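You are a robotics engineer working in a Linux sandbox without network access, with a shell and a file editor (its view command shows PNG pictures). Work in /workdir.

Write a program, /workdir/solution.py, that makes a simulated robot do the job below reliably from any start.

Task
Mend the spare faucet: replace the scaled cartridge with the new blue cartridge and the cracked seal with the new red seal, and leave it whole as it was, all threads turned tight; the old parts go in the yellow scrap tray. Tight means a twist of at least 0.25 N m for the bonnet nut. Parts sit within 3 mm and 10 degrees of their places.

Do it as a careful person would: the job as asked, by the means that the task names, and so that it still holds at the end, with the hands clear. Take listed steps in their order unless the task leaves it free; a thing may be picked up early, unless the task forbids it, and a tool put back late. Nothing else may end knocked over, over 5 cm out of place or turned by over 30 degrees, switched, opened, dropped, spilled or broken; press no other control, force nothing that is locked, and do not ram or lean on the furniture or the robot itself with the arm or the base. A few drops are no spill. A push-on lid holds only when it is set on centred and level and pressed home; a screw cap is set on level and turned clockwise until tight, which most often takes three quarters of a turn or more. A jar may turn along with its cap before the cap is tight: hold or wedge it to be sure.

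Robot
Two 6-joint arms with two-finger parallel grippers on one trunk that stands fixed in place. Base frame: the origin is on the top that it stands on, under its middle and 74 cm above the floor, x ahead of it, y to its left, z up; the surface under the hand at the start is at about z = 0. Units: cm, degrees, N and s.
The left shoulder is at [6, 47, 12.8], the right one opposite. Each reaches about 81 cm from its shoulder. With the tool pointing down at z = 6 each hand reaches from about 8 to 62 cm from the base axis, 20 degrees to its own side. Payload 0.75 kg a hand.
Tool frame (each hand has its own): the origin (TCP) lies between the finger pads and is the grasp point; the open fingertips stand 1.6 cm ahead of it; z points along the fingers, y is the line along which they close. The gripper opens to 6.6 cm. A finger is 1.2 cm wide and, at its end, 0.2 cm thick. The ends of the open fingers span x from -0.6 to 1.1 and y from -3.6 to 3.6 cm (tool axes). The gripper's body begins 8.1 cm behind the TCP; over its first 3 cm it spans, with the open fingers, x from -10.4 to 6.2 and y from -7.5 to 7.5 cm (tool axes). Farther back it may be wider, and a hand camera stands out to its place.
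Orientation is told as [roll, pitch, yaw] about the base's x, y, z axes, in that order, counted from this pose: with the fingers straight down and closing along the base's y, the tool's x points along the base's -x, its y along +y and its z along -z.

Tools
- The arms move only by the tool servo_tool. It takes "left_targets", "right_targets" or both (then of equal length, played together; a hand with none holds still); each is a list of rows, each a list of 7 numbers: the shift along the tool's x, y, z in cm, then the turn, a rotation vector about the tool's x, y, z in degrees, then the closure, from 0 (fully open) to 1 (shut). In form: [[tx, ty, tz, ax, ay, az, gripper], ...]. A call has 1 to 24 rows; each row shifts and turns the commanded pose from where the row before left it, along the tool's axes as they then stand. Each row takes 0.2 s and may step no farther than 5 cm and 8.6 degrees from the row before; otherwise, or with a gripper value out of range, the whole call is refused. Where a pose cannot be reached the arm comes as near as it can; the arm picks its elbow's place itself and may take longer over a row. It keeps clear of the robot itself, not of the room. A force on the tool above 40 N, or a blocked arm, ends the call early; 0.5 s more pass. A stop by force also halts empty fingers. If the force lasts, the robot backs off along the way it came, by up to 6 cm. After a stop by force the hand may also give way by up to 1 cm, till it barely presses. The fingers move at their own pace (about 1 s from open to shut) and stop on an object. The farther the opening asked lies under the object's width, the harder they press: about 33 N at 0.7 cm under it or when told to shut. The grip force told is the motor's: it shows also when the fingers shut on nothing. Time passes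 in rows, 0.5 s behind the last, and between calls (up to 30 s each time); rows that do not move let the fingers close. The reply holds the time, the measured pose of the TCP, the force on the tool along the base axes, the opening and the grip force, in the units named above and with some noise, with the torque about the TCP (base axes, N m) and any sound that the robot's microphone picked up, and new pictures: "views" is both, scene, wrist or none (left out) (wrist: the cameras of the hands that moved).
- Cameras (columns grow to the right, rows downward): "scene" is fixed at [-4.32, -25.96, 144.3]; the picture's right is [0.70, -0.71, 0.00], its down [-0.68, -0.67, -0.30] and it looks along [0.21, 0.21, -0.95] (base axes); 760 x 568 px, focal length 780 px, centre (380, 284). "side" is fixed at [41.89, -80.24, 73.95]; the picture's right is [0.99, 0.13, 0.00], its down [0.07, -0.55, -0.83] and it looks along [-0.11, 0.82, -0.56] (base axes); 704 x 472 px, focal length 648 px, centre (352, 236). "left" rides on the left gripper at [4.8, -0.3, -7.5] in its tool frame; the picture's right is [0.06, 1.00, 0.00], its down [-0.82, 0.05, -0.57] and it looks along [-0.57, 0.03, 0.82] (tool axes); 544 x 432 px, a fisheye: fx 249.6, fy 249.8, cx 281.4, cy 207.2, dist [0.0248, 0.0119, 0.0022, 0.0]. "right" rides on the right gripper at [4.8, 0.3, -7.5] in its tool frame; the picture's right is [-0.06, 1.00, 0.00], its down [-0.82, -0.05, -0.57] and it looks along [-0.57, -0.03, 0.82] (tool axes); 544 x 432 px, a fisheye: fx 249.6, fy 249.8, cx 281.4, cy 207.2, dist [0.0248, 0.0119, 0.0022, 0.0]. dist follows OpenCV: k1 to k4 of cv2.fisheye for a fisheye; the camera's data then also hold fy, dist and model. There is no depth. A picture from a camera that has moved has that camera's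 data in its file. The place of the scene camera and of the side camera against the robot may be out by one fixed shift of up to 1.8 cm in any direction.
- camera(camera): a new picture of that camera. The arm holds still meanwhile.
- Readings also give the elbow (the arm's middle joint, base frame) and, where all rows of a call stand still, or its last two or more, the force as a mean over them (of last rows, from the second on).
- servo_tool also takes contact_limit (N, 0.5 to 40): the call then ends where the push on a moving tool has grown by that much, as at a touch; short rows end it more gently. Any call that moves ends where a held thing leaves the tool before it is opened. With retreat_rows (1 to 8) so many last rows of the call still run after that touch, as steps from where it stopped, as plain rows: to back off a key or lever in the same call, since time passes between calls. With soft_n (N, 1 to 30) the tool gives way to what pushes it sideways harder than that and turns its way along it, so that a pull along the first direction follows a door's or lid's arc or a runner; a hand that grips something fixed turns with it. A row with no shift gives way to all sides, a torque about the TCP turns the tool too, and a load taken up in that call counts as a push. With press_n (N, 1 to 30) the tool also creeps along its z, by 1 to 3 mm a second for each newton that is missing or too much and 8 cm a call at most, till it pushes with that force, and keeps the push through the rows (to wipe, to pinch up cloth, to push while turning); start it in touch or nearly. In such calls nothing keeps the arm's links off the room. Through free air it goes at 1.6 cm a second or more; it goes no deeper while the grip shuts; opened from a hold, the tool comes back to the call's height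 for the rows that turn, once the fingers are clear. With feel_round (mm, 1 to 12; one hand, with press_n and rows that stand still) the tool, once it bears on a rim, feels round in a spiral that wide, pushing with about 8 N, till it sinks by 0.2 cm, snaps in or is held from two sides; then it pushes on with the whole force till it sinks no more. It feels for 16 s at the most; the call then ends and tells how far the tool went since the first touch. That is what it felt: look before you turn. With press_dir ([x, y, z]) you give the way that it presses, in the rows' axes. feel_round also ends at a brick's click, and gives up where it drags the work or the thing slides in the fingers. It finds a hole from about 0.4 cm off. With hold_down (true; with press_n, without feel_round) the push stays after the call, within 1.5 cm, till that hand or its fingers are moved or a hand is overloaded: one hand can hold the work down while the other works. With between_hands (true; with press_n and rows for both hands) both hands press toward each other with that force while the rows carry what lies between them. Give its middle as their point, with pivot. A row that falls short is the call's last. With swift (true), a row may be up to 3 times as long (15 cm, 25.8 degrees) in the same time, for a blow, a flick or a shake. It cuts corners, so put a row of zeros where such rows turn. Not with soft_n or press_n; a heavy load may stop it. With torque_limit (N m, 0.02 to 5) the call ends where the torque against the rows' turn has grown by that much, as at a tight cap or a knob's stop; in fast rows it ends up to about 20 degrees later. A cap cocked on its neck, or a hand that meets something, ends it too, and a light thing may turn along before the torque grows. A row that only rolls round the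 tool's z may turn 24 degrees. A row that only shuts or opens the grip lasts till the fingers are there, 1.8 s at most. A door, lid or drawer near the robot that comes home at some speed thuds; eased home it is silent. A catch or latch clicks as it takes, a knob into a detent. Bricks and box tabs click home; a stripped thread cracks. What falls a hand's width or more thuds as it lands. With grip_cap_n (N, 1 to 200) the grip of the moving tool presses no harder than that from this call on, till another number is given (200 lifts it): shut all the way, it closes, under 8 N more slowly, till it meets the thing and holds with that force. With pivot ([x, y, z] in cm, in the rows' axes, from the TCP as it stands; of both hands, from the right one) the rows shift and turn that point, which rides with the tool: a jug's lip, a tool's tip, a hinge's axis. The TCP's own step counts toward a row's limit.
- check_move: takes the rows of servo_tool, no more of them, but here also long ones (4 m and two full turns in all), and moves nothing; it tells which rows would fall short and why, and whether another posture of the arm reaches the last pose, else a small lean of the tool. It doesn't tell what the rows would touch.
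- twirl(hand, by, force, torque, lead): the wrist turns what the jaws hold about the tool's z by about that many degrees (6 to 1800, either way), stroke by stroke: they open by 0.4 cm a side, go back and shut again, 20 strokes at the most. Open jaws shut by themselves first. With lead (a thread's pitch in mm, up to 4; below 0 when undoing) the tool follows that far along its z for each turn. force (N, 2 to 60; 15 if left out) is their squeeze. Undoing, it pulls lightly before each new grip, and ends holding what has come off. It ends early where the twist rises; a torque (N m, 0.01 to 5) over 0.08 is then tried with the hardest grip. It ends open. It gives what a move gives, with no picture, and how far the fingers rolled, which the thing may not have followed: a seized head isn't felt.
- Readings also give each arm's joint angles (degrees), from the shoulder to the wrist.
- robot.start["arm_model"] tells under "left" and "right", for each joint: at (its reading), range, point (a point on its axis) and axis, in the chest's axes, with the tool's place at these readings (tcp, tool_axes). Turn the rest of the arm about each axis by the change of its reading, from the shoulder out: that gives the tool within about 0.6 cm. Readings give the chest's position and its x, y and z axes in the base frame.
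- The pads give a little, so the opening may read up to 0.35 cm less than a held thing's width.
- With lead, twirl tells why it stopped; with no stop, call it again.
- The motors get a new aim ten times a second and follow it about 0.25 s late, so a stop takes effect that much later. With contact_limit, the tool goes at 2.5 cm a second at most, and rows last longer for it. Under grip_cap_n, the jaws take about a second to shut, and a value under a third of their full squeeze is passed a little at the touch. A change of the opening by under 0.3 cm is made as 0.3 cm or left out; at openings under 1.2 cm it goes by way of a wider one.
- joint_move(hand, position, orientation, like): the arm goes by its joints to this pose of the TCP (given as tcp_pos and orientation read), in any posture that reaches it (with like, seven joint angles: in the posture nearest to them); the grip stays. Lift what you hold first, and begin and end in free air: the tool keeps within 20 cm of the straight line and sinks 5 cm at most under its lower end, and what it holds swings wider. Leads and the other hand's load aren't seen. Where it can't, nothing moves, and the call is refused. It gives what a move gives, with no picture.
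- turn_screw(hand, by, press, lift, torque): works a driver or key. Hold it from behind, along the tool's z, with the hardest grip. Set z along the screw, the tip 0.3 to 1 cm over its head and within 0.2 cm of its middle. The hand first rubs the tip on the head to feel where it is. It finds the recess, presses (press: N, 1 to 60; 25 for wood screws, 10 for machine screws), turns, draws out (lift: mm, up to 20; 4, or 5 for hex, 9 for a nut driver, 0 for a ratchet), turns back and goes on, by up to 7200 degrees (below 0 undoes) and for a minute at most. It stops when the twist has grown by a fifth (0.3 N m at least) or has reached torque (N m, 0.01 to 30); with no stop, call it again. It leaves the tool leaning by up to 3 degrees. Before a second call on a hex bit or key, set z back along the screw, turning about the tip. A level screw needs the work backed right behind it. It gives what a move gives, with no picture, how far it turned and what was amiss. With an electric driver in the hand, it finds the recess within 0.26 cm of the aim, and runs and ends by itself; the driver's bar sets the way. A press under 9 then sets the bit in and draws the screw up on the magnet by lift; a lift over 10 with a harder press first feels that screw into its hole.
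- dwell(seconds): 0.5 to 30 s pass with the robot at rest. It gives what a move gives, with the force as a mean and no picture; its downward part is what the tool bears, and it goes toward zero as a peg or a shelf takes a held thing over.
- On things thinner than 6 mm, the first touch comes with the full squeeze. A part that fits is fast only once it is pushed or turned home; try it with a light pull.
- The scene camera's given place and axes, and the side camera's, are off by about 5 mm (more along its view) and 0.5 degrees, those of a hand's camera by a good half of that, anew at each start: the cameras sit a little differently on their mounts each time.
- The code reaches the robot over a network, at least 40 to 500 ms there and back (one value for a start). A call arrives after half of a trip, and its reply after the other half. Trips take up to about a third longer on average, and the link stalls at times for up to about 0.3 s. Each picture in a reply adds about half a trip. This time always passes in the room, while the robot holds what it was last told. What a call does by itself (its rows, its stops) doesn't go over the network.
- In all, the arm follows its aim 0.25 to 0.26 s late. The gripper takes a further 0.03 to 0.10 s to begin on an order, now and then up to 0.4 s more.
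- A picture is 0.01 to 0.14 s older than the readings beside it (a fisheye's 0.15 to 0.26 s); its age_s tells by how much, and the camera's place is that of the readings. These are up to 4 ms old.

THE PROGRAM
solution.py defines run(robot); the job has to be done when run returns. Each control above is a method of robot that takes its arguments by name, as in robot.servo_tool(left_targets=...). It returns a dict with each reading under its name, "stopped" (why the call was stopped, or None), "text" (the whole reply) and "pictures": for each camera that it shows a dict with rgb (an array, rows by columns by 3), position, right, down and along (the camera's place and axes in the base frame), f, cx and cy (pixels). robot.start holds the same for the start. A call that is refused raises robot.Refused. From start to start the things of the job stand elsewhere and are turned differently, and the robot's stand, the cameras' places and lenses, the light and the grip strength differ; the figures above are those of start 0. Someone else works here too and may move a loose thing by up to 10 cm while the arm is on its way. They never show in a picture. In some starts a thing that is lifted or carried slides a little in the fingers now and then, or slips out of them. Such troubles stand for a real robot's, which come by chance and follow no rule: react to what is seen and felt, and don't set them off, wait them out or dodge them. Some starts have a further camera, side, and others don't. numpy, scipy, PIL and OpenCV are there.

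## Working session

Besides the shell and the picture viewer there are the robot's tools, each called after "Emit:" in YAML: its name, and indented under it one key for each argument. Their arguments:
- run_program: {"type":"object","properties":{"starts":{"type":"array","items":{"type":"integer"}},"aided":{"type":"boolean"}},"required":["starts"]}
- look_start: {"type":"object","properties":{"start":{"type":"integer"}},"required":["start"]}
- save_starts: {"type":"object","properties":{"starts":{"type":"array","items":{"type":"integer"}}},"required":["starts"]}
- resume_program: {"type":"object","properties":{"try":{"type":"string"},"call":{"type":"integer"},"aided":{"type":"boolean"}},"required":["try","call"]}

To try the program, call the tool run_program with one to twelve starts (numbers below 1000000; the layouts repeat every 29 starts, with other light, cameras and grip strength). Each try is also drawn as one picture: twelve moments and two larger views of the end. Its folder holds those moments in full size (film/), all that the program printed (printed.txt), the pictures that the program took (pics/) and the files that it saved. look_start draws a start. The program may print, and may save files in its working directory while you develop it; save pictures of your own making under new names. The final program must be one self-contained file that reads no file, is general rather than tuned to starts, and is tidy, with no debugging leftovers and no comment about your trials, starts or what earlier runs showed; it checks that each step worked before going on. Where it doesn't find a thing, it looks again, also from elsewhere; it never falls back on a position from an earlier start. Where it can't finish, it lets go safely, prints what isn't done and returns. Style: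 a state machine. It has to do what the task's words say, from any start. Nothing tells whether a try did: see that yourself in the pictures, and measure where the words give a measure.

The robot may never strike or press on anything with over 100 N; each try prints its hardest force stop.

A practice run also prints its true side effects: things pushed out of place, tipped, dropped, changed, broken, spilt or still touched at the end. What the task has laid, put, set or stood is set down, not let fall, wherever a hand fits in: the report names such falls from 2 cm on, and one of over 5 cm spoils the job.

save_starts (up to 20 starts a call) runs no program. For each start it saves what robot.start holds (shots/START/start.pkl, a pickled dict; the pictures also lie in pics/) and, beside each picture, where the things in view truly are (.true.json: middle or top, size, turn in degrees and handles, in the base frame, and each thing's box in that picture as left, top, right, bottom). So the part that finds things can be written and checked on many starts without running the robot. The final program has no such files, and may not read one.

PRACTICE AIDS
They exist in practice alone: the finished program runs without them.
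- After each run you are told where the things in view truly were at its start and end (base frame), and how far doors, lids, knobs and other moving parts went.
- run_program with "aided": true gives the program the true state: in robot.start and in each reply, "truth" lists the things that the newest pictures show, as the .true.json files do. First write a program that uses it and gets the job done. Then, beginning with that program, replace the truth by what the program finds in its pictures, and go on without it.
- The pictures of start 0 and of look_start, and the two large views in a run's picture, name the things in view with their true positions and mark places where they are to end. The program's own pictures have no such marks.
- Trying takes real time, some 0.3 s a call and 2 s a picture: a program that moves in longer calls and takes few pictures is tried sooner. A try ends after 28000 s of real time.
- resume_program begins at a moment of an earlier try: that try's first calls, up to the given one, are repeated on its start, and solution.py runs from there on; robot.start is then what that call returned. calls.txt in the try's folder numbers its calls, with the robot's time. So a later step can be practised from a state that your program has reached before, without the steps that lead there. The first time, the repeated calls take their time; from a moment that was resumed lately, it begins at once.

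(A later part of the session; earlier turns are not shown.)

Emit:
run_program:
  starts: [0,2,7,13,3,5,6,10,11,23,14,15]
  aided: true

```text
start 0: the program ran to its end; ended at 1002 s after 181 calls; force stops 0; side effects: none; picture: runs/017_start0/film.png
truly, at the start (base frame, cm): new blue cartridge middle [25.0, -24.6, 3.8], turned 138.0 degrees; new red seal middle [30.5, -14.0, 1.9], turned 90.0 degrees; faucet dome middle [34.5, 10.0, 12.0], turned -90.0 degrees; spare faucet lever middle [31.3, 10.0, 15.8], turned -90.0 degrees; yellow scrap tray inside top [42.5, 30.5, 1.3], turned 90.0 degrees; blue t-shirt middle [33.3, -50.6, 3.2], its own corners (two of the hem, then the upper outer ends) [[25.4, -51.0, 0.1], [32.6, -50.2, 0.1], [38.2, -60.4, 0.1], [27.8, -42.9, 0.1]], the middle of its top edge [41.7, -52.9, 0.5], 21% lying open; spare faucet body middle [33.0, 10.0, 6.1], turned -90.0 degrees; faucet parts board middle [36.5, 10.0, 1.2], turned -90.0 degrees; yellow scrap tray middle [42.5, 30.5, 2.2], turned -90.0 degrees; faucet leaflet middle [62.7, 10.2, 13.3], turned -86.0 degrees; dental floss pack middle [40.5, 52.0, 1.2], turned -98.0 degrees
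truly, at the end (base frame, cm): new blue cartridge middle [25.0, -24.6, 3.8], turned 138.0 degrees; new red seal middle [30.5, -14.0, 1.9], turned 90.0 degrees; bonnet nut middle [34.5, 10.0, 11.6], turned -90.0 degrees; faucet dome middle [32.1, 24.3, 3.0], turned -79.0 degrees; spare faucet lever middle [26.1, 30.9, 2.1], turned -73.0 degrees; scaled cartridge middle [34.7, 10.0, 12.2], turned -90.0 degrees; yellow scrap tray inside top [42.5, 30.5, 1.3], turned 90.0 degrees; yellow scrap tray middle [42.5, 30.5, 2.2], turned -90.0 degrees; spare faucet body middle [33.0, 10.0, 6.1], turned -90.0 degrees; faucet parts board middle [36.5, 10.0, 1.2], turned -90.0 degrees; blue t-shirt middle [33.3, -50.6, 3.2], its own corners (two of the hem, then the upper outer ends) [[25.4, -51.0, 0.1], [32.6, -50.2, 0.1], [38.2, -60.4, 0.1], [27.8, -42.9, 0.1]], the middle of its top edge [41.7, -52.9, 0.5], 21% lying open; dental floss pack middle [40.5, 52.0, 1.2], turned -98.0 degrees; faucet leaflet middle [62.7, 10.2, 13.3], turned -86.0 degrees
lever ['128/178']: 0 (949s)

start 2: the program ran to its end; ended at 573 s after 132 calls; force stops 0; side effects: none; picture: runs/017_start2/film.png
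truly, at the start (base frame, cm): new blue cartridge middle [36.7, -20.5, 4.7], turned -109.0 degrees; new red seal middle [30.5, -29.0, 1.9], turned 90.0 degrees; faucet dome middle [34.5, -5.0, 12.0], turned -90.0 degrees; spare faucet lever middle [31.4, -5.0, 15.8], turned -90.0 degrees; yellow scrap tray inside top [42.5, 15.5, 1.3], turned 90.0 degrees; spare faucet body middle [33.0, -5.0, 6.1], turned -90.0 degrees; faucet parts board middle [36.5, -5.0, 1.2], turned -90.0 degrees; yellow scrap tray middle [42.5, 15.5, 2.2], turned -90.0 degrees; faucet leaflet middle [61.8, -5.2, 13.3], turned -91.0 degrees; dental floss pack middle [40.5, 37.0, 1.2], turned -98.0 degrees
truly, at the end (base frame, cm): new blue cartridge middle [42.5, -22.7, 2.6], turned -111.0 degrees; new red seal middle [33.7, -30.6, 1.1], turned 71.0 degrees; bonnet nut middle [34.5, -5.0, 11.6], turned -90.0 degrees; faucet dome middle [19.3, -45.0, 2.6], turned 167.0 degrees; spare faucet lever middle [32.1, -23.0, 2.0], turned 95.0 degrees; scaled cartridge middle [34.7, -5.0, 12.2], turned -90.0 degrees; yellow scrap tray inside top [42.5, 15.5, 1.3], turned 90.0 degrees; spare faucet body middle [33.0, -5.0, 6.1], turned -90.0 degrees; dental floss pack middle [40.5, 37.0, 1.2], turned -98.0 degrees; faucet parts board middle [36.5, -5.0, 1.2], turned -90.0 degrees; blue t-shirt middle [33.3, -65.6, 3.2], its own corners (two of the hem, then the upper outer ends) [[25.4, -66.0, 0.1], [32.6, -65.2, 0.1], [38.3, -75.4, 0.1], [27.8, -57.9, 0.1]], the middle of its top edge [41.7, -67.8, 0.5], 21% lying open; yellow scrap tray middle [42.5, 15.5, 2.2], turned -90.0 degrees; faucet leaflet middle [61.8, -5.2, 13.3], turned -91.0 degrees
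lever ['-174/178']: 0 (436s) | dome ['-103/90']: 0 (101s)

start 7: the program ran to its end; ended at 1637 s after 257 calls; force stops 0; side effects: none; picture: runs/017_start7/film.png
truly, at the start (base frame, cm): new blue cartridge middle [29.4, -8.2, 4.7], turned -144.0 degrees; new red seal middle [30.5, -19.0, 1.9], turned 90.0 degrees; faucet dome middle [34.5, 5.0, 12.0], turned -90.0 degrees; spare faucet lever middle [31.3, 5.0, 15.8], turned -90.0 degrees; yellow scrap tray inside top [42.5, 25.5, 1.3], turned 90.0 degrees; spare faucet body middle [33.0, 5.0, 6.1], turned -90.0 degrees; yellow scrap tray middle [42.5, 25.5, 2.2], turned -90.0 degrees; faucet parts board middle [36.5, 5.0, 1.2], turned -90.0 degrees; faucet leaflet middle [62.4, 6.3, 13.3], turned -92.0 degrees; dental floss pack middle [40.5, 47.0, 1.2], turned -98.0 degrees
truly, at the end (base frame, cm): new blue cartridge middle [29.4, -8.2, 4.7], turned -144.0 degrees; new red seal middle [30.5, -19.0, 1.9], turned 90.0 degrees; bonnet nut middle [34.5, 5.0, 11.6], turned -90.0 degrees; faucet dome middle [31.8, 19.0, 3.0], turned -80.0 degrees; spare faucet lever middle [30.5, 31.0, 2.1], turned -144.0 degrees; scaled cartridge middle [34.7, 5.0, 12.2], turned -90.0 degrees; yellow scrap tray inside top [42.5, 25.5, 1.3], turned 90.0 degrees; yellow scrap tray middle [42.5, 25.5, 2.2], turned -90.0 degrees; spare faucet body middle [33.0, 5.0, 6.1], turned -90.0 degrees; faucet parts board middle [36.5, 5.0, 1.2], turned -90.0 degrees; blue t-shirt middle [33.3, -55.6, 3.2], its own corners (two of the hem, then the upper outer ends) [[25.4, -56.0, 0.1], [32.6, -55.2, 0.1], [38.3, -65.4, 0.1], [27.8, -47.9, 0.1]], the middle of its top edge [41.7, -57.8, 0.5], 21%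 lying open; dental floss pack middle [40.5, 47.0, 1.2], turned -98.0 degrees; faucet leaflet middle [62.4, 6.3, 13.3], turned -92.0 degrees
lever ['-100/18']: 1 (50s) | lever ['17/90']: 1 (53s) | lever ['-54/58']: 0 (1495s)

start 13: the program ran to its end; ended at 1033 s after 291 calls; force stops 0; side effects: none; picture: runs/017_start13/film.png
truly, at the start (base frame, cm): new blue cartridge middle [14.7, -23.7, 3.8], turned 158.0 degrees; new red seal middle [30.5, -29.0, 1.9], turned 90.0 degrees; faucet dome middle [34.5, -5.0, 12.0], turned -90.0 degrees; spare faucet lever middle [31.4, -5.0, 15.8], turned -90.0 degrees; yellow scrap tray inside top [42.5, 15.5, 1.3], turned 90.0 degrees; spare faucet body middle [33.0, -5.0, 6.1], turned -90.0 degrees; yellow scrap tray middle [42.5, 15.5, 2.2], turned -90.0 degrees; faucet parts board middle [36.5, -5.0, 1.2], turned -90.0 degrees; faucet leaflet middle [62.8, -1.5, 13.3], turned -93.0 degrees; dental floss pack middle [40.5, 37.0, 1.2], turned -98.0 degrees
truly, at the end (base frame, cm): new blue cartridge middle [14.7, -23.7, 3.8], turned 158.0 degrees; new red seal middle [30.5, -29.1, 1.9], turned 94.0 degrees; bonnet nut middle [34.5, -5.0, 11.6], turned -90.0 degrees; faucet dome middle [30.7, -26.9, 3.6], turned 52.0 degrees; spare faucet lever middle [30.5, -17.4, 1.7], turned -56.0 degrees; scaled cartridge middle [34.7, -5.0, 12.2], turned -90.0 degrees; yellow scrap tray inside top [42.5, 15.5, 1.3], turned 90.0 degrees; yellow scrap tray middle [42.5, 15.5, 2.2], turned -90.0 degrees; spare faucet body middle [33.0, -5.0, 6.1], turned -90.0 degrees; faucet parts board middle [36.5, -5.0, 1.2], turned -90.0 degrees; dental floss pack middle [40.5, 37.0, 1.2], turned -98.0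 degrees; faucet leaflet middle [62.8, -1.5, 13.3], turned -93.0 degrees
lever ['-123/178']: 1 (104s) | lever ['34/11']: 0 (352s) | dome ['142/142']: 0 (544s)

start 3: the program ran to its end; ended at 998 s after 192 calls; force stops 0; side effects: none; picture: runs/017_start3/film.png
truly, at the start (base frame, cm): new blue cartridge middle [39.5, -7.1, 4.7], turned -151.0 degrees; new red seal middle [30.5, -19.0, 1.9], turned 90.0 degrees; faucet dome middle [34.5, 5.0, 12.0], turned -90.0 degrees; spare faucet lever middle [31.3, 5.0, 15.8], turned -90.0 degrees; yellow scrap tray inside top [42.5, 25.5, 1.3], turned 90.0 degrees; spare faucet body middle [33.0, 5.0, 6.1], turned -90.0 degrees; yellow scrap tray middle [42.5, 25.5, 2.2], turned -90.0 degrees; faucet parts board middle [36.5, 5.0, 1.2], turned -90.0 degrees; dental floss pack middle [40.5, 47.0, 1.2], turned -98.0 degrees; faucet leaflet middle [63.5, 3.2, 13.3], turned -88.0 degrees
truly, at the end (base frame, cm): new blue cartridge middle [39.5, -7.1, 4.7], turned -151.0 degrees; new red seal middle [30.5, -19.0, 1.9], turned 90.0 degrees; bonnet nut middle [34.5, 5.0, 11.6], turned -90.0 degrees; faucet dome middle [45.0, 14.9, 3.0], turned -134.0 degrees; spare faucet lever middle [29.6, 19.4, 1.7], turned -172.0 degrees; scaled cartridge middle [34.7, 5.0, 12.2], turned -90.0 degrees; yellow scrap tray inside top [42.5, 25.5, 1.3], turned 90.0 degrees; yellow scrap tray middle [42.5, 25.5, 2.2], turned -90.0 degrees; faucet parts board middle [36.5, 5.0, 1.2], turned -90.0 degrees; spare faucet body middle [33.0, 5.0, 6.1], turned -90.0 degrees; faucet leaflet middle [63.5, 3.2, 13.3], turned -88.0 degrees; blue t-shirt middle [33.3, -55.6, 3.2], its own corners (two of the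 hem, then the upper outer ends) [[25.4, -56.0, 0.1], [32.6, -55.2, 0.1], [38.3, -65.4, 0.1], [27.8, -47.9, 0.1]], the middle of its top edge [41.7, -57.8, 0.5], 21% lying open; dental floss pack middle [40.5, 47.0, 1.2], turned -98.0 degrees
lever ['-178/90']: 5 (933s)

start 5: the program ran to its end; ended at 379 s after 251 calls; force stops 0; side effects: none; picture: runs/017_start5/film.png
truly, at the start (base frame, cm): new blue cartridge middle [41.7, -16.8, 4.7], turned -55.0 degrees; new red seal middle [30.5, -24.0, 1.9], turned 90.0 degrees; faucet dome middle [34.5, 0.0, 12.0], turned -90.0 degrees; spare faucet lever middle [31.3, 0.0, 15.8], turned -90.0 degrees; yellow scrap tray inside top [42.5, 20.5, 1.3], turned 90.0 degrees; spare faucet body middle [33.0, 0.0, 6.1], turned -90.0 degrees; faucet parts board middle [36.5, 0.0, 1.2], turned -90.0 degrees; yellow scrap tray middle [42.5, 20.5, 2.2], turned -90.0 degrees; faucet leaflet middle [63.0, 2.4, 13.3], turned -89.0 degrees; dental floss pack middle [40.5, 42.0, 1.2], turned -98.0 degrees
truly, at the end (base frame, cm): new blue cartridge middle [42.3, -21.5, 4.7], turned -144.0 degrees; new red seal middle [38.4, -23.6, 1.1], turned 29.0 degrees; faucet dome middle [34.5, 0.0, 12.0], turned -90.0 degrees; spare faucet lever middle [31.4, 0.0, 15.8], turned -90.0 degrees; yellow scrap tray inside top [42.5, 20.5, 1.3], turned 90.0 degrees; spare faucet body middle [33.0, 0.0, 6.1], turned -90.0 degrees; faucet parts board middle [36.5, 0.0, 1.2], turned -90.0 degrees; dental floss pack middle [40.5, 42.0, 1.2], turned -98.0 degrees; blue t-shirt middle [33.3, -60.6, 3.2], its own corners (two of the hem, then the upper outer ends) [[25.4, -61.0, 0.1], [32.6, -60.2, 0.1], [38.3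, -70.4, 0.1], [27.8, -52.9, 0.1]], the middle of its top edge [41.7, -62.8, 0.5], 21% lying open; faucet leaflet middle [63.0, 2.4, 13.3], turned -89.0 degrees; yellow scrap tray middle [42.5, 20.5, 2.2], turned -90.0 degrees
new cartridge ['56/90']: 1 (117s) | new cartridge ['54/90']: 1 (66s) | new seal ['124/0']: 0 (139s)

start 6: the program ran to its end; ended at 280 s after 189 calls; force stops 0; side effects: none; picture: runs/017_start6/film.png
truly, at the start (base frame, cm): new blue cartridge middle [21.8, -4.6, 4.7], turned -80.0 degrees; new red seal middle [25.5, -14.0, 1.9], turned 90.0 degrees; faucet dome middle [29.5, 10.0, 12.0], turned -90.0 degrees; spare faucet lever middle [26.3, 10.0, 15.8], turned -90.0 degrees; scaled cartridge middle [29.7, 10.0, 12.2], turned -90.0 degrees; yellow scrap tray inside top [37.5, 30.5, 1.3], turned 90.0 degrees; blue t-shirt middle [28.3, -50.6, 3.2], its own corners (two of the hem, then the upper outer ends) [[20.4, -51.0, 0.1], [27.6, -50.2, 0.1], [33.2, -60.4, 0.1], [22.8, -42.9, 0.1]], the middle of its top edge [36.7, -52.9, 0.5], 21% lying open; yellow scrap tray middle [37.5, 30.5, 2.2], turned -90.0 degrees; dental floss pack middle [35.5, 52.0, 1.2], turned -98.0 degrees; spare faucet body middle [28.0, 10.0, 6.1], turned -90.0 degrees; faucet parts board middle [31.5, 10.0, 1.2], turned -90.0 degrees; faucet leaflet middle [58.5, 9.7, 13.3], turned -92.0 degrees
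truly, at the end (base frame, cm): new blue cartridge middle [29.7, -9.5, 4.7], turned -122.0 degrees; new red seal middle [24.8, -13.6, 2.0], turned 91.0 degrees; faucet dome middle [29.5, 10.0, 12.0], turned -90.0 degrees; spare faucet lever middle [26.4, 10.0, 15.8], turned -90.0 degrees; scaled cartridge middle [29.7, 10.0, 12.2], turned -90.0 degrees; yellow scrap tray inside top [37.5, 30.5, 1.3], turned 90.0 degrees; spare faucet body middle [28.0, 10.0, 6.1], turned -90.0 degrees; faucet parts board middle [31.5, 10.0, 1.2], turned -90.0 degrees; dental floss pack middle [35.5, 52.0, 1.2], turned -98.0 degrees; yellow scrap tray middle [37.5, 30.5, 2.2], turned -90.0 degrees; blue t-shirt middle [28.3, -50.6, 3.2], its own corners (two of the hem, then the upper outer ends) [[20.4, -51.0, 0.1], [27.6, -50.2, 0.1], [33.2, -60.4, 0.1], [22.8, -42.9, 0.1]], the middle of its top edge [36.7, -52.9, 0.5], 21% lying open; faucet leaflet middle [58.5, 9.7, 13.3], turned -92.0 degrees
new cartridge ['-19/90']: 1 (86s) | new cartridge ['-120/90']: 1 (76s) | new seal ['-179/38']: 0 (69s)

start 10: the program ran to its end; ended at 247 s after 181 calls; force stops 0; side effects: none; picture: runs/017_start10/film.png
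truly, at the start (base frame, cm): new blue cartridge middle [29.8, -16.7, 4.7], turned 99.0 degrees; new red seal middle [25.5, -24.0, 1.9], turned 90.0 degrees; faucet dome middle [29.5, 0.0, 12.0], turned -90.0 degrees; spare faucet lever middle [26.3, 0.0, 15.8], turned -90.0 degrees; yellow scrap tray inside top [37.5, 20.5, 1.3], turned 90.0 degrees; spare faucet body middle [28.0, 0.0, 6.1], turned -90.0 degrees; yellow scrap tray middle [37.5, 20.5, 2.2], turned -90.0 degrees; faucet parts board middle [31.5, 0.0, 1.2], turned -90.0 degrees; faucet leaflet middle [56.7, 3.6, 13.3], turned -91.0 degrees; dental floss pack middle [35.5, 42.0, 1.2], turned -98.0 degrees
truly, at the end (base frame, cm): new blue cartridge middle [40.1, -18.4, 4.7], turned -139.0 degrees; new red seal middle [26.1, -17.1, 1.1], turned 95.0 degrees; faucet dome middle [29.5, 0.0, 12.0], turned -90.0 degrees; spare faucet lever middle [26.4, 0.0, 15.8], turned -90.0 degrees; scaled cartridge middle [29.7, 0.0, 12.2], turned -90.0 degrees; yellow scrap tray inside top [37.5, 20.5, 1.3], turned 90.0 degrees; spare faucet body middle [28.0, 0.0, 6.1], turned -90.0 degrees; faucet parts board middle [31.5, 0.0, 1.2], turned -90.0 degrees; dental floss pack middle [35.5, 42.0, 1.2], turned -98.0 degrees; yellow scrap tray middle [37.5, 20.5, 2.2], turned -90.0 degrees; faucet leaflet middle [56.7, 3.6, 13.3], turned -91.0 degrees; blue t-shirt middle [28.3, -60.6, 3.2], its own corners (two of the hem, then the upper outer ends) [[20.4, -61.0, 0.1], [27.6, -60.2, 0.1], [33.2, -70.4, 0.1], [22.8, -52.9, 0.1]], the middle of its top edge [36.7, -62.9, 0.5], 21% lying open
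new cartridge ['28/90']: 1 (83s) | new seal ['-174/0']: 0 (108s)

start 11: the program ran to its end; ended at 238 s after 112 calls; force stops 0; side effects: none; picture: runs/017_start11/film.png
truly, at the start (base frame, cm): new blue cartridge middle [34.1, -15.8, 4.7], turned 82.0 degrees; new red seal middle [25.5, -24.0, 1.9], turned 90.0 degrees; faucet dome middle [29.5, 0.0, 12.0], turned -90.0 degrees; spare faucet lever middle [26.3, 0.0, 15.8], turned -90.0 degrees; yellow scrap tray inside top [37.5, 20.5, 1.3], turned 90.0 degrees; spare faucet body middle [28.0, 0.0, 6.1], turned -90.0 degrees; yellow scrap tray middle [37.5, 20.5, 2.2], turned -90.0 degrees; faucet parts board middle [31.5, 0.0, 1.2], turned -90.0 degrees; faucet leaflet middle [58.8, 2.4, 13.3], turned -93.0 degrees; dental floss pack middle [35.5, 42.0, 1.2], turned -98.0 degrees
truly, at the end (base frame, cm): new blue cartridge middle [34.0, -15.8, 4.7], turned 82.0 degrees; new red seal middle [25.5, -24.0, 1.9], turned 90.0 degrees; bonnet nut middle [20.2, 11.6, 3.2], turned 109.0 degrees; faucet dome middle [29.7, 18.3, 3.0], turned -17.0 degrees; spare faucet lever middle [25.3, 14.8, 1.7], turned 177.0 degrees; scaled cartridge middle [29.6, 0.1, 12.3], turned -90.0 degrees; cracked seal middle [29.5, 0.1, 12.5], turned -90.0 degrees; yellow scrap tray inside top [37.5, 20.5, 1.3], turned 90.0 degrees; spare faucet body middle [28.0, 0.1, 6.1], turned -90.0 degrees; faucet parts board middle [31.5, 0.0, 1.2], turned -90.0 degrees; yellow scrap tray middle [37.5, 20.5, 2.2], turned -90.0 degrees; blue t-shirt middle [28.3, -60.6, 3.2], its own corners (two of the hem, then the upper outer ends) [[20.4, -61.0, 0.1], [27.6, -60.2, 0.1], [33.3, -70.4, 0.1], [22.8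, -52.9, 0.1]], the middle of its top edge [36.7, -62.8, 0.5], 21% lying open; dental floss pack middle [35.5, 42.0, 1.2], turned -98.0 degrees; faucet leaflet middle [58.8, 2.4, 13.3], turned -93.0 degrees
bonnet nut ['-161/90']: 0 (70s)

start 23: the program ran to its end; ended at 169 s after 87 calls; force stops 0; side effects: none; picture: runs/017_start23/film.png
truly, at the start (base frame, cm): new blue cartridge middle [23.3, -27.9, 4.7], turned -116.0 degrees; new red seal middle [30.5, -34.0, 1.9], turned 90.0 degrees; faucet dome middle [34.5, -10.0, 12.0], turned -90.0 degrees; spare faucet lever middle [31.3, -10.0, 15.8], turned -90.0 degrees; scaled cartridge middle [34.7, -10.0, 12.2], turned -90.0 degrees; yellow scrap tray inside top [42.5, 10.5, 1.3], turned 90.0 degrees; spare faucet body middle [33.0, -10.0, 6.1], turned -90.0 degrees; faucet parts board middle [36.5, -10.0, 1.2], turned -90.0 degrees; dental floss pack middle [40.5, 32.0, 1.2], turned -98.0 degrees; faucet leaflet middle [64.3, -7.4, 13.3], turned -90.0 degrees
truly, at the end (base frame, cm): new blue cartridge middle [23.3, -27.9, 4.7], turned -116.0 degrees; new red seal middle [30.5, -34.0, 1.9], turned 90.0 degrees; bonnet nut middle [46.3, -38.8, 2.3], turned 79.0 degrees; faucet dome middle [37.8, -35.2, 3.0], turned -122.0 degrees; spare faucet lever middle [42.5, -27.2, 1.7], turned -60.0 degrees; scaled cartridge middle [34.7, -10.0, 12.3], turned -90.0 degrees; cracked seal middle [34.5, -10.0, 12.5], turned -90.0 degrees; yellow scrap tray inside top [42.5, 10.5, 1.3], turned 90.0 degrees; spare faucet body middle [33.0, -10.0, 6.1], turned -90.0 degrees; faucet parts board middle [36.5, -10.0, 1.2], turned -90.0 degrees; dental floss pack middle [40.5, 32.0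, 1.2], turned -98.0 degrees; blue t-shirt middle [33.3, -70.6, 3.2], its own corners (two of the hem, then the upper outer ends) [[25.4, -71.0, 0.1], [32.6, -70.2, 0.1], [38.2, -80.4, 0.1], [27.8, -62.9, 0.1]], the middle of its top edge [41.7, -72.9, 0.5], 21% lying open; faucet leaflet middle [64.3, -7.4, 13.3], turned -90.0 degrees
^^^^^^^^^^^^^^^^^^^^^^^^^^^^^^^^^^^^^^^^
  File "solution.py", line 750, in send
    raise Trouble("the %s slipped from the hand" % part.name)
<run_path>.Trouble: the bonnet nut slipped from the hand

start 14: the program ran to its end; ended at 693 s after 287 calls; force stops 0; side effects: fc old seal was dropped, not set down; picture: runs/017_start14/film.png
truly, at the start (base frame, cm): new blue cartridge middle [25.4, -9.3, 4.7], turned -29.0 degrees; new red seal middle [30.5, -19.0, 1.9], turned 90.0 degrees; faucet dome middle [34.5, 5.0, 12.0], turned -90.0 degrees; spare faucet lever middle [31.3, 5.0, 15.8], turned -90.0 degrees; yellow scrap tray inside top [42.5, 25.5, 1.3], turned 90.0 degrees; spare faucet body middle [33.0, 5.0, 6.1], turned -90.0 degrees; yellow scrap tray middle [42.5, 25.5, 2.2], turned -90.0 degrees; faucet parts board middle [36.5, 5.0, 1.2], turned -90.0 degrees; dental floss pack middle [40.5, 47.0, 1.2], turned -98.0 degrees; faucet leaflet middle [63.9, 5.4, 13.3], turned -88.0 degrees
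truly, at the end (base frame, cm): new blue cartridge middle [25.4, -9.3, 4.7], turned -29.0 degrees; new red seal middle [30.5, -19.0, 1.9], turned 90.0 degrees; bonnet nut middle [35.0, 25.8, 2.3], turned 95.0 degrees; faucet dome middle [46.9, 14.5, 3.0], turned -73.0 degrees; spare faucet lever middle [29.8, 19.1, 1.7], turned -173.0 degrees; scaled cartridge middle [25.5, 31.8, 4.7], turned -39.0 degrees; cracked seal middle [35.1, 31.3, 1.1], turned 97.0 degrees; yellow scrap tray inside top [42.5, 25.5, 1.3], turned 90.0 degrees; yellow scrap tray middle [42.5, 25.5, 2.2], turned -90.0 degrees; dental floss pack middle [40.5, 47.0, 1.2], turned -98.0 degrees; blue t-shirt middle [33.3, -55.6, 3.2], its own corners (two of the hem, then the upper outer ends) [[25.4, -56.0, 0.1], [32.6, -55.2, 0.1], [38.2, -65.4, 0.1], [27.8, -47.9, 0.1]], the middle of its top edge [41.7, -57.9, 0.5], 21% lying open; spare faucet body middle [33.0, 5.0, 6.1], turned -90.0 degrees; faucet parts board middle [36.5, 5.0, 1.2], turned -90.0 degrees
cracked seal ['-173/180']: 0 (467s)

start 15: the program ran to its end; ended at 554 s after 259 calls; force stops 0; side effects: none; picture: runs/017_start15/film.png
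truly, at the start (base frame, cm): new blue cartridge middle [30.8, -1.7, 4.7], turned 66.0 degrees; new red seal middle [30.5, -14.0, 1.9], turned 90.0 degrees; faucet dome middle [34.5, 10.0, 12.0], turned -90.0 degrees; spare faucet lever middle [31.3, 10.0, 15.8], turned -90.0 degrees; yellow scrap tray inside top [42.5, 30.5, 1.3], turned 90.0 degrees; blue t-shirt middle [33.3, -50.6, 3.2], its own corners (two of the hem, then the upper outer ends) [[25.4, -51.0, 0.1], [32.6, -50.2, 0.1], [38.2, -60.4, 0.1], [27.8, -42.9, 0.1]], the middle of its top edge [41.7, -52.9, 0.5], 21% lying open; spare faucet body middle [33.0, 10.0, 6.1], turned -90.0 degrees; yellow scrap tray middle [42.5, 30.5, 2.2], turned -90.0 degrees; faucet parts board middle [36.5, 10.0, 1.2], turned -90.0 degrees; dental floss pack middle [40.5, 52.0, 1.2], turned -98.0 degrees; faucet leaflet middle [64.6, 9.2, 13.3], turned -90.0 degrees
truly, at the end (base frame, cm): new blue cartridge middle [30.8, -1.7, 4.7], turned 66.0 degrees; new red seal middle [30.5, -14.0, 1.9], turned 90.0 degrees; bonnet nut middle [35.0, 31.0, 2.3], turned 136.0 degrees; faucet dome middle [45.3, 20.0, 3.0], turned -132.0 degrees; spare faucet lever middle [30.5, 25.9, 1.7], turned -162.0 degrees; scaled cartridge middle [25.7, 37.0, 4.7], turned -27.0 degrees; cracked seal middle [37.3, 21.3, 1.1], turned -120.0 degrees; yellow scrap tray inside top [42.5, 30.5, 1.3], turned 90.0 degrees; yellow scrap tray middle [42.5, 30.5, 2.2], turned -90.0 degrees; dental floss pack middle [40.5, 52.0, 1.2], turned -98.0 degrees; blue t-shirt middle [33.3, -50.6, 3.2], its own corners (two of the hem, then the upper outer ends) [[25.4, -51.0, 0.1], [32.6, -50.2, 0.1], [38.2, -60.4, 0.1], [27.8, -42.9, 0.1]], the middle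 of its top edge [41.7, -52.9, 0.5], 21% lying open; spare faucet body middle [33.0, 10.0, 6.1], turned -90.0 degrees; faucet parts board middle [36.5, 10.0, 1.2], turned -90.0 degrees
cracked seal ['-16/0']: 0 (311s)
```

```bash
cd /workdir; for s in 0 2 7 13 3 5 6 10 11 23 14 15; do echo "== $s"; grep -E "FELL|TROUBLE|RESULT" runs/017_start$s/dbg.txt | cut -c1-130 | uniq -c | head -14; done
```

```text
== 0
      1 FELL lever from [-1.15 20.08 12.99] T [-6.74 19.38  0.7 ] 128/178
      2 TROUBLE recover the lever is not where it was
      1 TROUBLE recover the left hand was held up
      1 TROUBLE recover the left hand does not find the lever
      1 TROUBLE recover the right hand cannot get at the lever
      1 TROUBLE recover the left hand does not find the lever
      1 TROUBLE recover the right hand cannot get at the lever
      1 RESULT lever ['128/178']: 0 (949s) T [-5.39 21.82  0.2 ] 17/90
== 2
      1 FELL lever from [ -1.87 -12.16  12.55] T [ -5.43 -18.33   0.7 ] -174/178
      1 TROUBLE recover the right hand cannot get at the lever
      1 TROUBLE recover the left hand cannot get at the lever
      1 TROUBLE recover the lever is not where it was
      1 TROUBLE recover the right hand cannot get at the lever
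      1 TROUBLE recover the left hand cannot get at the lever
      1 TROUBLE recover the right hand cannot get at the lever
      1 TROUBLE recover the left hand cannot get at the lever
      1 RESULT lever ['-174/178']: 0 (436s) T [ -5.43 -18.33   0.7 ] -174/178
      1 FELL dome from [ -0.87 -18.72  13.83] T [-15.2 -40.   -0.8] -103/90
      7 TROUBLE recover the dome is not where it was
      1 RESULT dome ['-103/90']: 0 (101s) T [-15.2 -40.   -0.8] -103/90
== 7
      1 FELL lever from [-8.34 21.14 11.34] T [-9.05 24.8  -1.2 ] -100/18
      1 RESULT lever ['-100/18']: 1 (50s) T [-8.99 24.89  2.  ] -99/19
      1 FELL lever from [-8.96 17.39 15.7 ] T [-5.49 18.82  0.2 ] 17/90
      1 RESULT lever ['17/90']: 1 (53s) T [-7.44 20.37  2.2 ] -29/19
      1 FELL lever from [-1.63 21.82  7.34] T [-2.15 23.45 -0.5 ] -54/58
      2 TROUBLE recover the lever is not where it was
      1 TROUBLE recover the left hand does not find the lever
      4 TROUBLE recover the lever is not where it was
      1 RESULT lever ['-54/58']: 0 (1495s) T [-2.15 23.45 -0.5 ] -54/58
== 13
      1 FELL lever from [  2.73 -14.51  15.14] T [ -1.12 -15.64   0.7 ] -123/178
      1 RESULT lever ['-123/178']: 1 (104s) T [  5.37 -13.74   2.8 ] 119/12
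      1 FELL lever from [ -2.54 -15.21  13.64] T [ -1.39 -10.64  -0.4 ] 34/11
      1 TROUBLE recover the right hand cannot get at the lever
      1 TROUBLE recover the left hand cannot get at the lever
      1 TROUBLE recover the right hand cannot get at the lever
      1 TROUBLE recover the left hand cannot get at the lever
      1 TROUBLE recover the right hand cannot get at the lever
      1 TROUBLE recover the left hand cannot get at the lever
      1 TROUBLE recover the right hand cannot get at the lever
      1 RESULT lever ['34/11']: 0 (352s) T [ -1.39 -10.64  -0.4 ] 34/11
      1 FELL dome from [ -4.22 -12.72   9.44] T [ -3.8 -21.9  -0.2] 142/142
      1 TROUBLE recover the right hand does not find the dome
      1 TROUBLE recover the left hand cannot get at the dome
== 3
      1 FELL lever from [-0.77 20.24 10.09] T [-4.25 19.69  0.2 ] -178/90
      3 TROUBLE recover the lever is not where it was
      1 TROUBLE recover the lever was missed
      1 RESULT lever ['-178/90']: 5 (933s) T [-7.12 18.82  3.3 ] -158/10
== 5
      1 FELL new cartridge from [ -4.95 -20.56   8.83] T [  0.82 -18.42   0.9 ] 56/90
      1 RESULT new cartridge ['56/90']: 1 (117s) T [ -8.74 -26.44   4.3 ] 15/1
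      1 FELL new cartridge from [  4.57 -22.46  13.42] T [ -1.29 -24.22   0.4 ] 54/90
      1 RESULT new cartridge ['54/90']: 1 (66s) T [  7.35 -21.29   3.8 ] -178/1
      1 FELL new seal from [  3.58 -21.78  16.96] T [  3.8 -24.4   0.9] 124/0
      7 TROUBLE recover the new seal was missed
      1 RESULT new seal ['124/0']: 0 (139s) T [  3.7 -23.8   0.9] 115/0
== 6
      1 FELL new cartridge from [  2.91 -14.33  15.  ] T [ -5.74 -14.35   0.3 ] -19/90
      1 RESULT new cartridge ['-19/90']: 1 (86s) T [ -9.25 -26.52   4.2 ] 9/1
      1 FELL new cartridge from [ -1.36 -19.23  14.59] T [ -0.03 -16.07   0.3 ] -120/90
      1 RESULT new cartridge ['-120/90']: 1 (76s) T [ -8.53 -25.83   4.2 ] 117/0
      1 FELL new seal from [ -5.4  -19.67  13.55] T [ -4.7 -23.6   0.6] -179/38
      7 TROUBLE recover the new seal is not where it was
      1 RESULT new seal ['-179/38']: 0 (69s) T [ -4.7 -23.6   0.6] -179/38
== 10
      1 FELL new cartridge from [  0.63 -19.85   9.73] T [  2.57 -16.07   0.3 ] 28/90
      1 RESULT new cartridge ['28/90']: 1 (83s) T [ -8.85 -26.18   4.1 ] -172/1
      1 FELL new seal from [ -5.9  -20.58   8.72] T [ -4.4 -17.7   0.9] -174/0
      7 TROUBLE recover the new seal was missed
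      1 RESULT new seal ['-174/0']: 0 (108s) T [ -3.7 -17.    0.9] -175/0
== 11
      1 FELL bonnet nut from [-5.82 11.56 11.39] T [-9.3 11.6  0.3] -161/90
      1 TROUBLE recover the left hand cannot get at the bonnet nut
      1 TROUBLE recover the right hand cannot get at the bonnet nut
      1 TROUBLE recover the left hand cannot get at the bonnet nut
      1 TROUBLE recover the right hand cannot get at the bonnet nut
      1 TROUBLE recover the left hand cannot get at the bonnet nut
      1 TROUBLE recover the right hand cannot get at the bonnet nut
      1 TROUBLE recover the left hand cannot get at the bonnet nut
      1 RESULT bonnet nut ['-161/90']: 0 (70s) T [-9.3 11.6  0.3] -161/90
== 23
== 14
      1 TROUBLE nut_off the bonnet nut slipped from the hand
      1 FELL cracked seal from [-1.77 21.36 15.98] T [ 0.6 26.3  0.9] -173/180
      1 TROUBLE recover the left hand cannot get at the cracked seal
      1 TROUBLE recover the right hand does not find the cracked seal
      1 TROUBLE recover the left hand cannot get at the cracked seal
      1 TROUBLE recover the right hand does not find the cracked seal
      1 TROUBLE recover the left hand does not find the cracked seal
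      1 TROUBLE recover the cracked seal is not where it was
      1 TROUBLE recover the left hand cannot get at the cracked seal
      1 RESULT cracked seal ['-173/180']: 0 (467s) T(old) [ 0.6 26.3  0.9] -173/180
== 15
      1 FELL cracked seal from [ 1.96 16.2   4.43] T [ 2.6 11.5  0.9] -16/0
      1 TROUBLE recover the cracked seal was missed
      1 TROUBLE recover the left hand cannot get at the cracked seal
      1 TROUBLE recover the cracked seal is not where it was
      1 TROUBLE recover the left hand cannot get at the cracked seal
      1 TROUBLE recover the right hand does not find the cracked seal
      1 TROUBLE recover the left hand cannot get at the cracked seal
      1 TROUBLE recover the right hand does not find the cracked seal
      1 RESULT cracked seal ['-16/0']: 0 (311s) T [ 2.8 11.3  0.9] -30/0
```

```bash
cd /workdir && for s in 5 10; do grep -A48 "FELL new seal" runs/017_start$s/dbg.txt | grep -v "marks\|check \|settle " | cut -c1-175; echo; done
```

```text
FELL new seal from [  3.58 -21.78  16.96] T [  3.8 -24.4   0.9] 124/0
###### recover 3 t 245.5 #146
== find new seal t 245.5 #146 r [  3.17 -18.86  18.38] h0 l18 w 6.6 F [-5.0, -6.5, -4.2] 0.03
  chose 0 of 45 room 4.2 twist 0
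  SEARCH new seal 3 0 0.67 [  3.79 -24.44   0.9 ] -5 0.67 [  3.78 -24.44   0.92] 0 T [  3.8 -24.4   0.9] 124/0
  chose 0 of 24 room 1.6 twist 23
  loose new seal 0.88 [  3.78 -24.55   0.94] -5/0 moved [-0.01 -0.11  0.04] T [  3.8 -24.4   0.9] 124/0
  loose new seal 0.79 [  3.79 -24.53   0.94] -5/0 moved [0.01 0.03 0.  ] T [  3.8 -24.4   0.9] 124/0
  settled [-0.09 -0.04 -0.17]
  sink [-0.03 -0.01 -0.33]
== seized new seal t 262.9 #159 r [  4.09 -24.31   3.36] h53 l20 w 0.07 F [1.4, 0.5, -2.8] 0.17
TROUBLE recover the new seal was missed
###### recover 4 t 265.5 #161
== find new seal t 265.5 #161 r [  3.33 -25.42   7.58] h53 l21 w 4.45 F [5.3, 3.7, -4.8] -0.07
  chose 0 of 45 room 5.6 twist 0
  SEARCH new seal 3 0 0.64 [  3.55 -24.28   0.91] 0 0.64 [  3.56 -24.28   0.89] -0 T [  3.6 -24.2   0.9] 121/0
  chose 0 of 24 room 1.4 twist 29
  loose new seal 0.88 [  3.56 -24.41   0.92] 0/0 moved [ 0.   -0.13  0.01] T [  3.6 -24.2   0.9] 121/0
  loose new seal 0.80 [  3.56 -24.34   0.94] 0/0 moved [0.   0.07 0.01] T [  3.6 -24.2   0.9] 121/0
  settled [-0.12 -0.07 -0.18]
  sink [-0.03  0.01 -0.33]
== seized new seal t 281.7 #174 r [  3.68 -24.16   3.09] h59 l20 w 1.88 F [0.4, 0.8, 0.1] 0.09
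TROUBLE recover the new seal was missed
###### recover 5 t 283.9 #176
== find new seal t 283.9 #176 r [  3.08 -25.34   7.14] h59 l20 w 4.38 F [3.5, 2.5, -3.2] -0.08
  chose 0 of 45 room 5.7 twist 0
  SEARCH new seal 3 0 0.65 [  3.58 -24.18   0.9 ] 1 0.65 [  3.57 -24.18   0.9 ] 0 T [  3.6 -24.1   0.9] 121/0
  chose 0 of 24 room 1.4 twist 29
  loose new seal 0.87 [  3.56 -24.32   0.93] 1/0 moved [-0.01 -0.14  0.03] T [  3.6 -24.1   0.9] 121/0

FELL new seal from [ -5.9  -20.58   8.72] T [ -4.4 -17.7   0.9] -174/0
###### recover 2 t 143.6 #91
== find new seal t 143.6 #91 r [ -7.63 -23.61  10.41] h65 l37 w 6.6 F [2.5, 7.0, -1.3] 0.02
  chose 0 of 45 room 7.4 twist 0
  SEARCH new seal 3 0 0.87 [ -4.4  -17.78   0.92] 8 0.87 [ -4.39 -17.78   0.91] -1 T [ -4.4 -17.7   0.9] -174/0
  chose 0 of 24 room 2.5 twist 18
  loose new seal 0.86 [ -4.41 -17.77   0.93] 8/0 moved [-0.02  0.01  0.  ] T [ -4.4 -17.7   0.9] -174/0
  loose new seal 0.80 [ -4.51 -17.74   0.97] 8/0 moved [-0.09  0.03  0.04] T [ -4.4 -17.7   0.9] -174/0
  settled [-0.02 -0.07 -0.14]
  sink [-0.02 -0.02 -0.35]
== seized new seal t 157.2 #103 r [ -4.55 -17.53   3.13] h72 l20 w 1.86 F [1.0, 2.4, -0.6] 0.06
TROUBLE recover the new seal was missed
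###### recover 3 t 159.4 #105
== find new seal t 159.4 #105 r [ -4.83 -18.7    7.18] h71 l20 w 4.45 F [0.0, 0.4, -6.2] -0.05
  chose 0 of 45 room 7.6 twist 0
  SEARCH new seal 3 0 0.86 [ -4.41 -17.36   0.93] -2 0.86 [ -4.4  -17.36   0.93] 3 T [ -4.4 -17.3   0.9] -168/0
  chose 0 of 24 room 2.5 twist 5
  loose new seal 0.87 [ -4.42 -17.35   0.93] -2/0 moved [-0.02  0.01 -0.  ] T [ -4.4 -17.3   0.9] -168/0
  loose new seal 0.84 [ -4.51 -17.25   0.92] -2/0 moved [-0.09  0.1  -0.01] T [ -4.4 -17.3   0.9] -168/0
  settled [-0.01 -0.13 -0.22]
  sink [-0.02 -0.03 -0.35]
== seized new seal t 173.8 #118 r [ -4.35 -17.17   3.1 ] h62 l20 w 1.86 F [1.0, -1.0, 0.6] -0.03
TROUBLE recover the new seal was missed
###### recover 4 t 175.7 #120
== find new seal t 175.7 #120 r [ -5.09 -18.27   7.27] h62 l21 w 4.47 F [0.7, 2.3, -3.3] 0.04
  chose 0 of 45 room 7.7 twist 0
  SEARCH new seal 3 0 0.86 [ -4.17 -17.25   0.91] -0 0.86 [ -4.17 -17.25   0.92] 0 T [ -4.2 -17.2   0.9] -177/0
  chose 0 of 24 room 2.5 twist 7
  loose new seal 0.87 [ -4.18 -17.24   0.92] -0/0 moved [-0.01  0.01  0.01] T [ -4.2 -17.2   0.9] -177/0
```

```bash
cd /workdir && cat calls.py; python3 calls.py 017_start10 96 105 2>&1 | cut -c1-220; python3 calls.py 017_start5 152 160 2>&1 | cut -c1-220
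```

```text
from lg import *
def show(run,t0,t1):
    st,log=load(run)
    for e in log:
        if e[0]=="call" and t0<=e[4]["t"]<=t1:
            r=e[4]; rows=np.array(e[2]); s=e[1]
            print("%.1f"%r["t"], s[0], len(rows), rows[:,:3].sum(0), "%.0f"%rows[:,5].sum(), "cl %.2f"%rows[-1,6], {k:v for k,v in e[3].items() if k not in("views","press_dir")}, "q",np.array(r[s+"_joint angles"])[[0,1,3,4,5,6]], e[5][0], "w", r[s+"_width"], r[s+"_wrist_force"], r[s+"_ft_torque"][2], (r["stopped"] or "")[:70])
if __name__=="__main__": show(sys.argv[1],float(sys.argv[2]),float(sys.argv[3]))
97.4 r 11 [ 9.54  0.11 -9.28] 0 cl 0.00 {} q [ 56.3 -34.7 130.4  -0.2  70.6   2.7] [-10.77 -29.11  18.32] w 6.6 [4.0, 4.1, 5.0] 0.0 
100.7 r 10 [ 0.92 -2.35  7.04] -43 cl 0.33 {} q [ 34.  -25.9 141.3  28.3  55.1 -79.6] [ -8.41 -27.67  11.68] w 4.4 [0.1, 0.4, 4.6] 0.16 
154.3 r 7 [3.78 4.12 1.34] 30 cl 0.00 {} q [ 36.9  -1.1 100.3   2.1  69.2  -0.6] [  2.64 -23.75  18.47] w 6.6 [9.2, 6.9, 3.0] 0.01 
```

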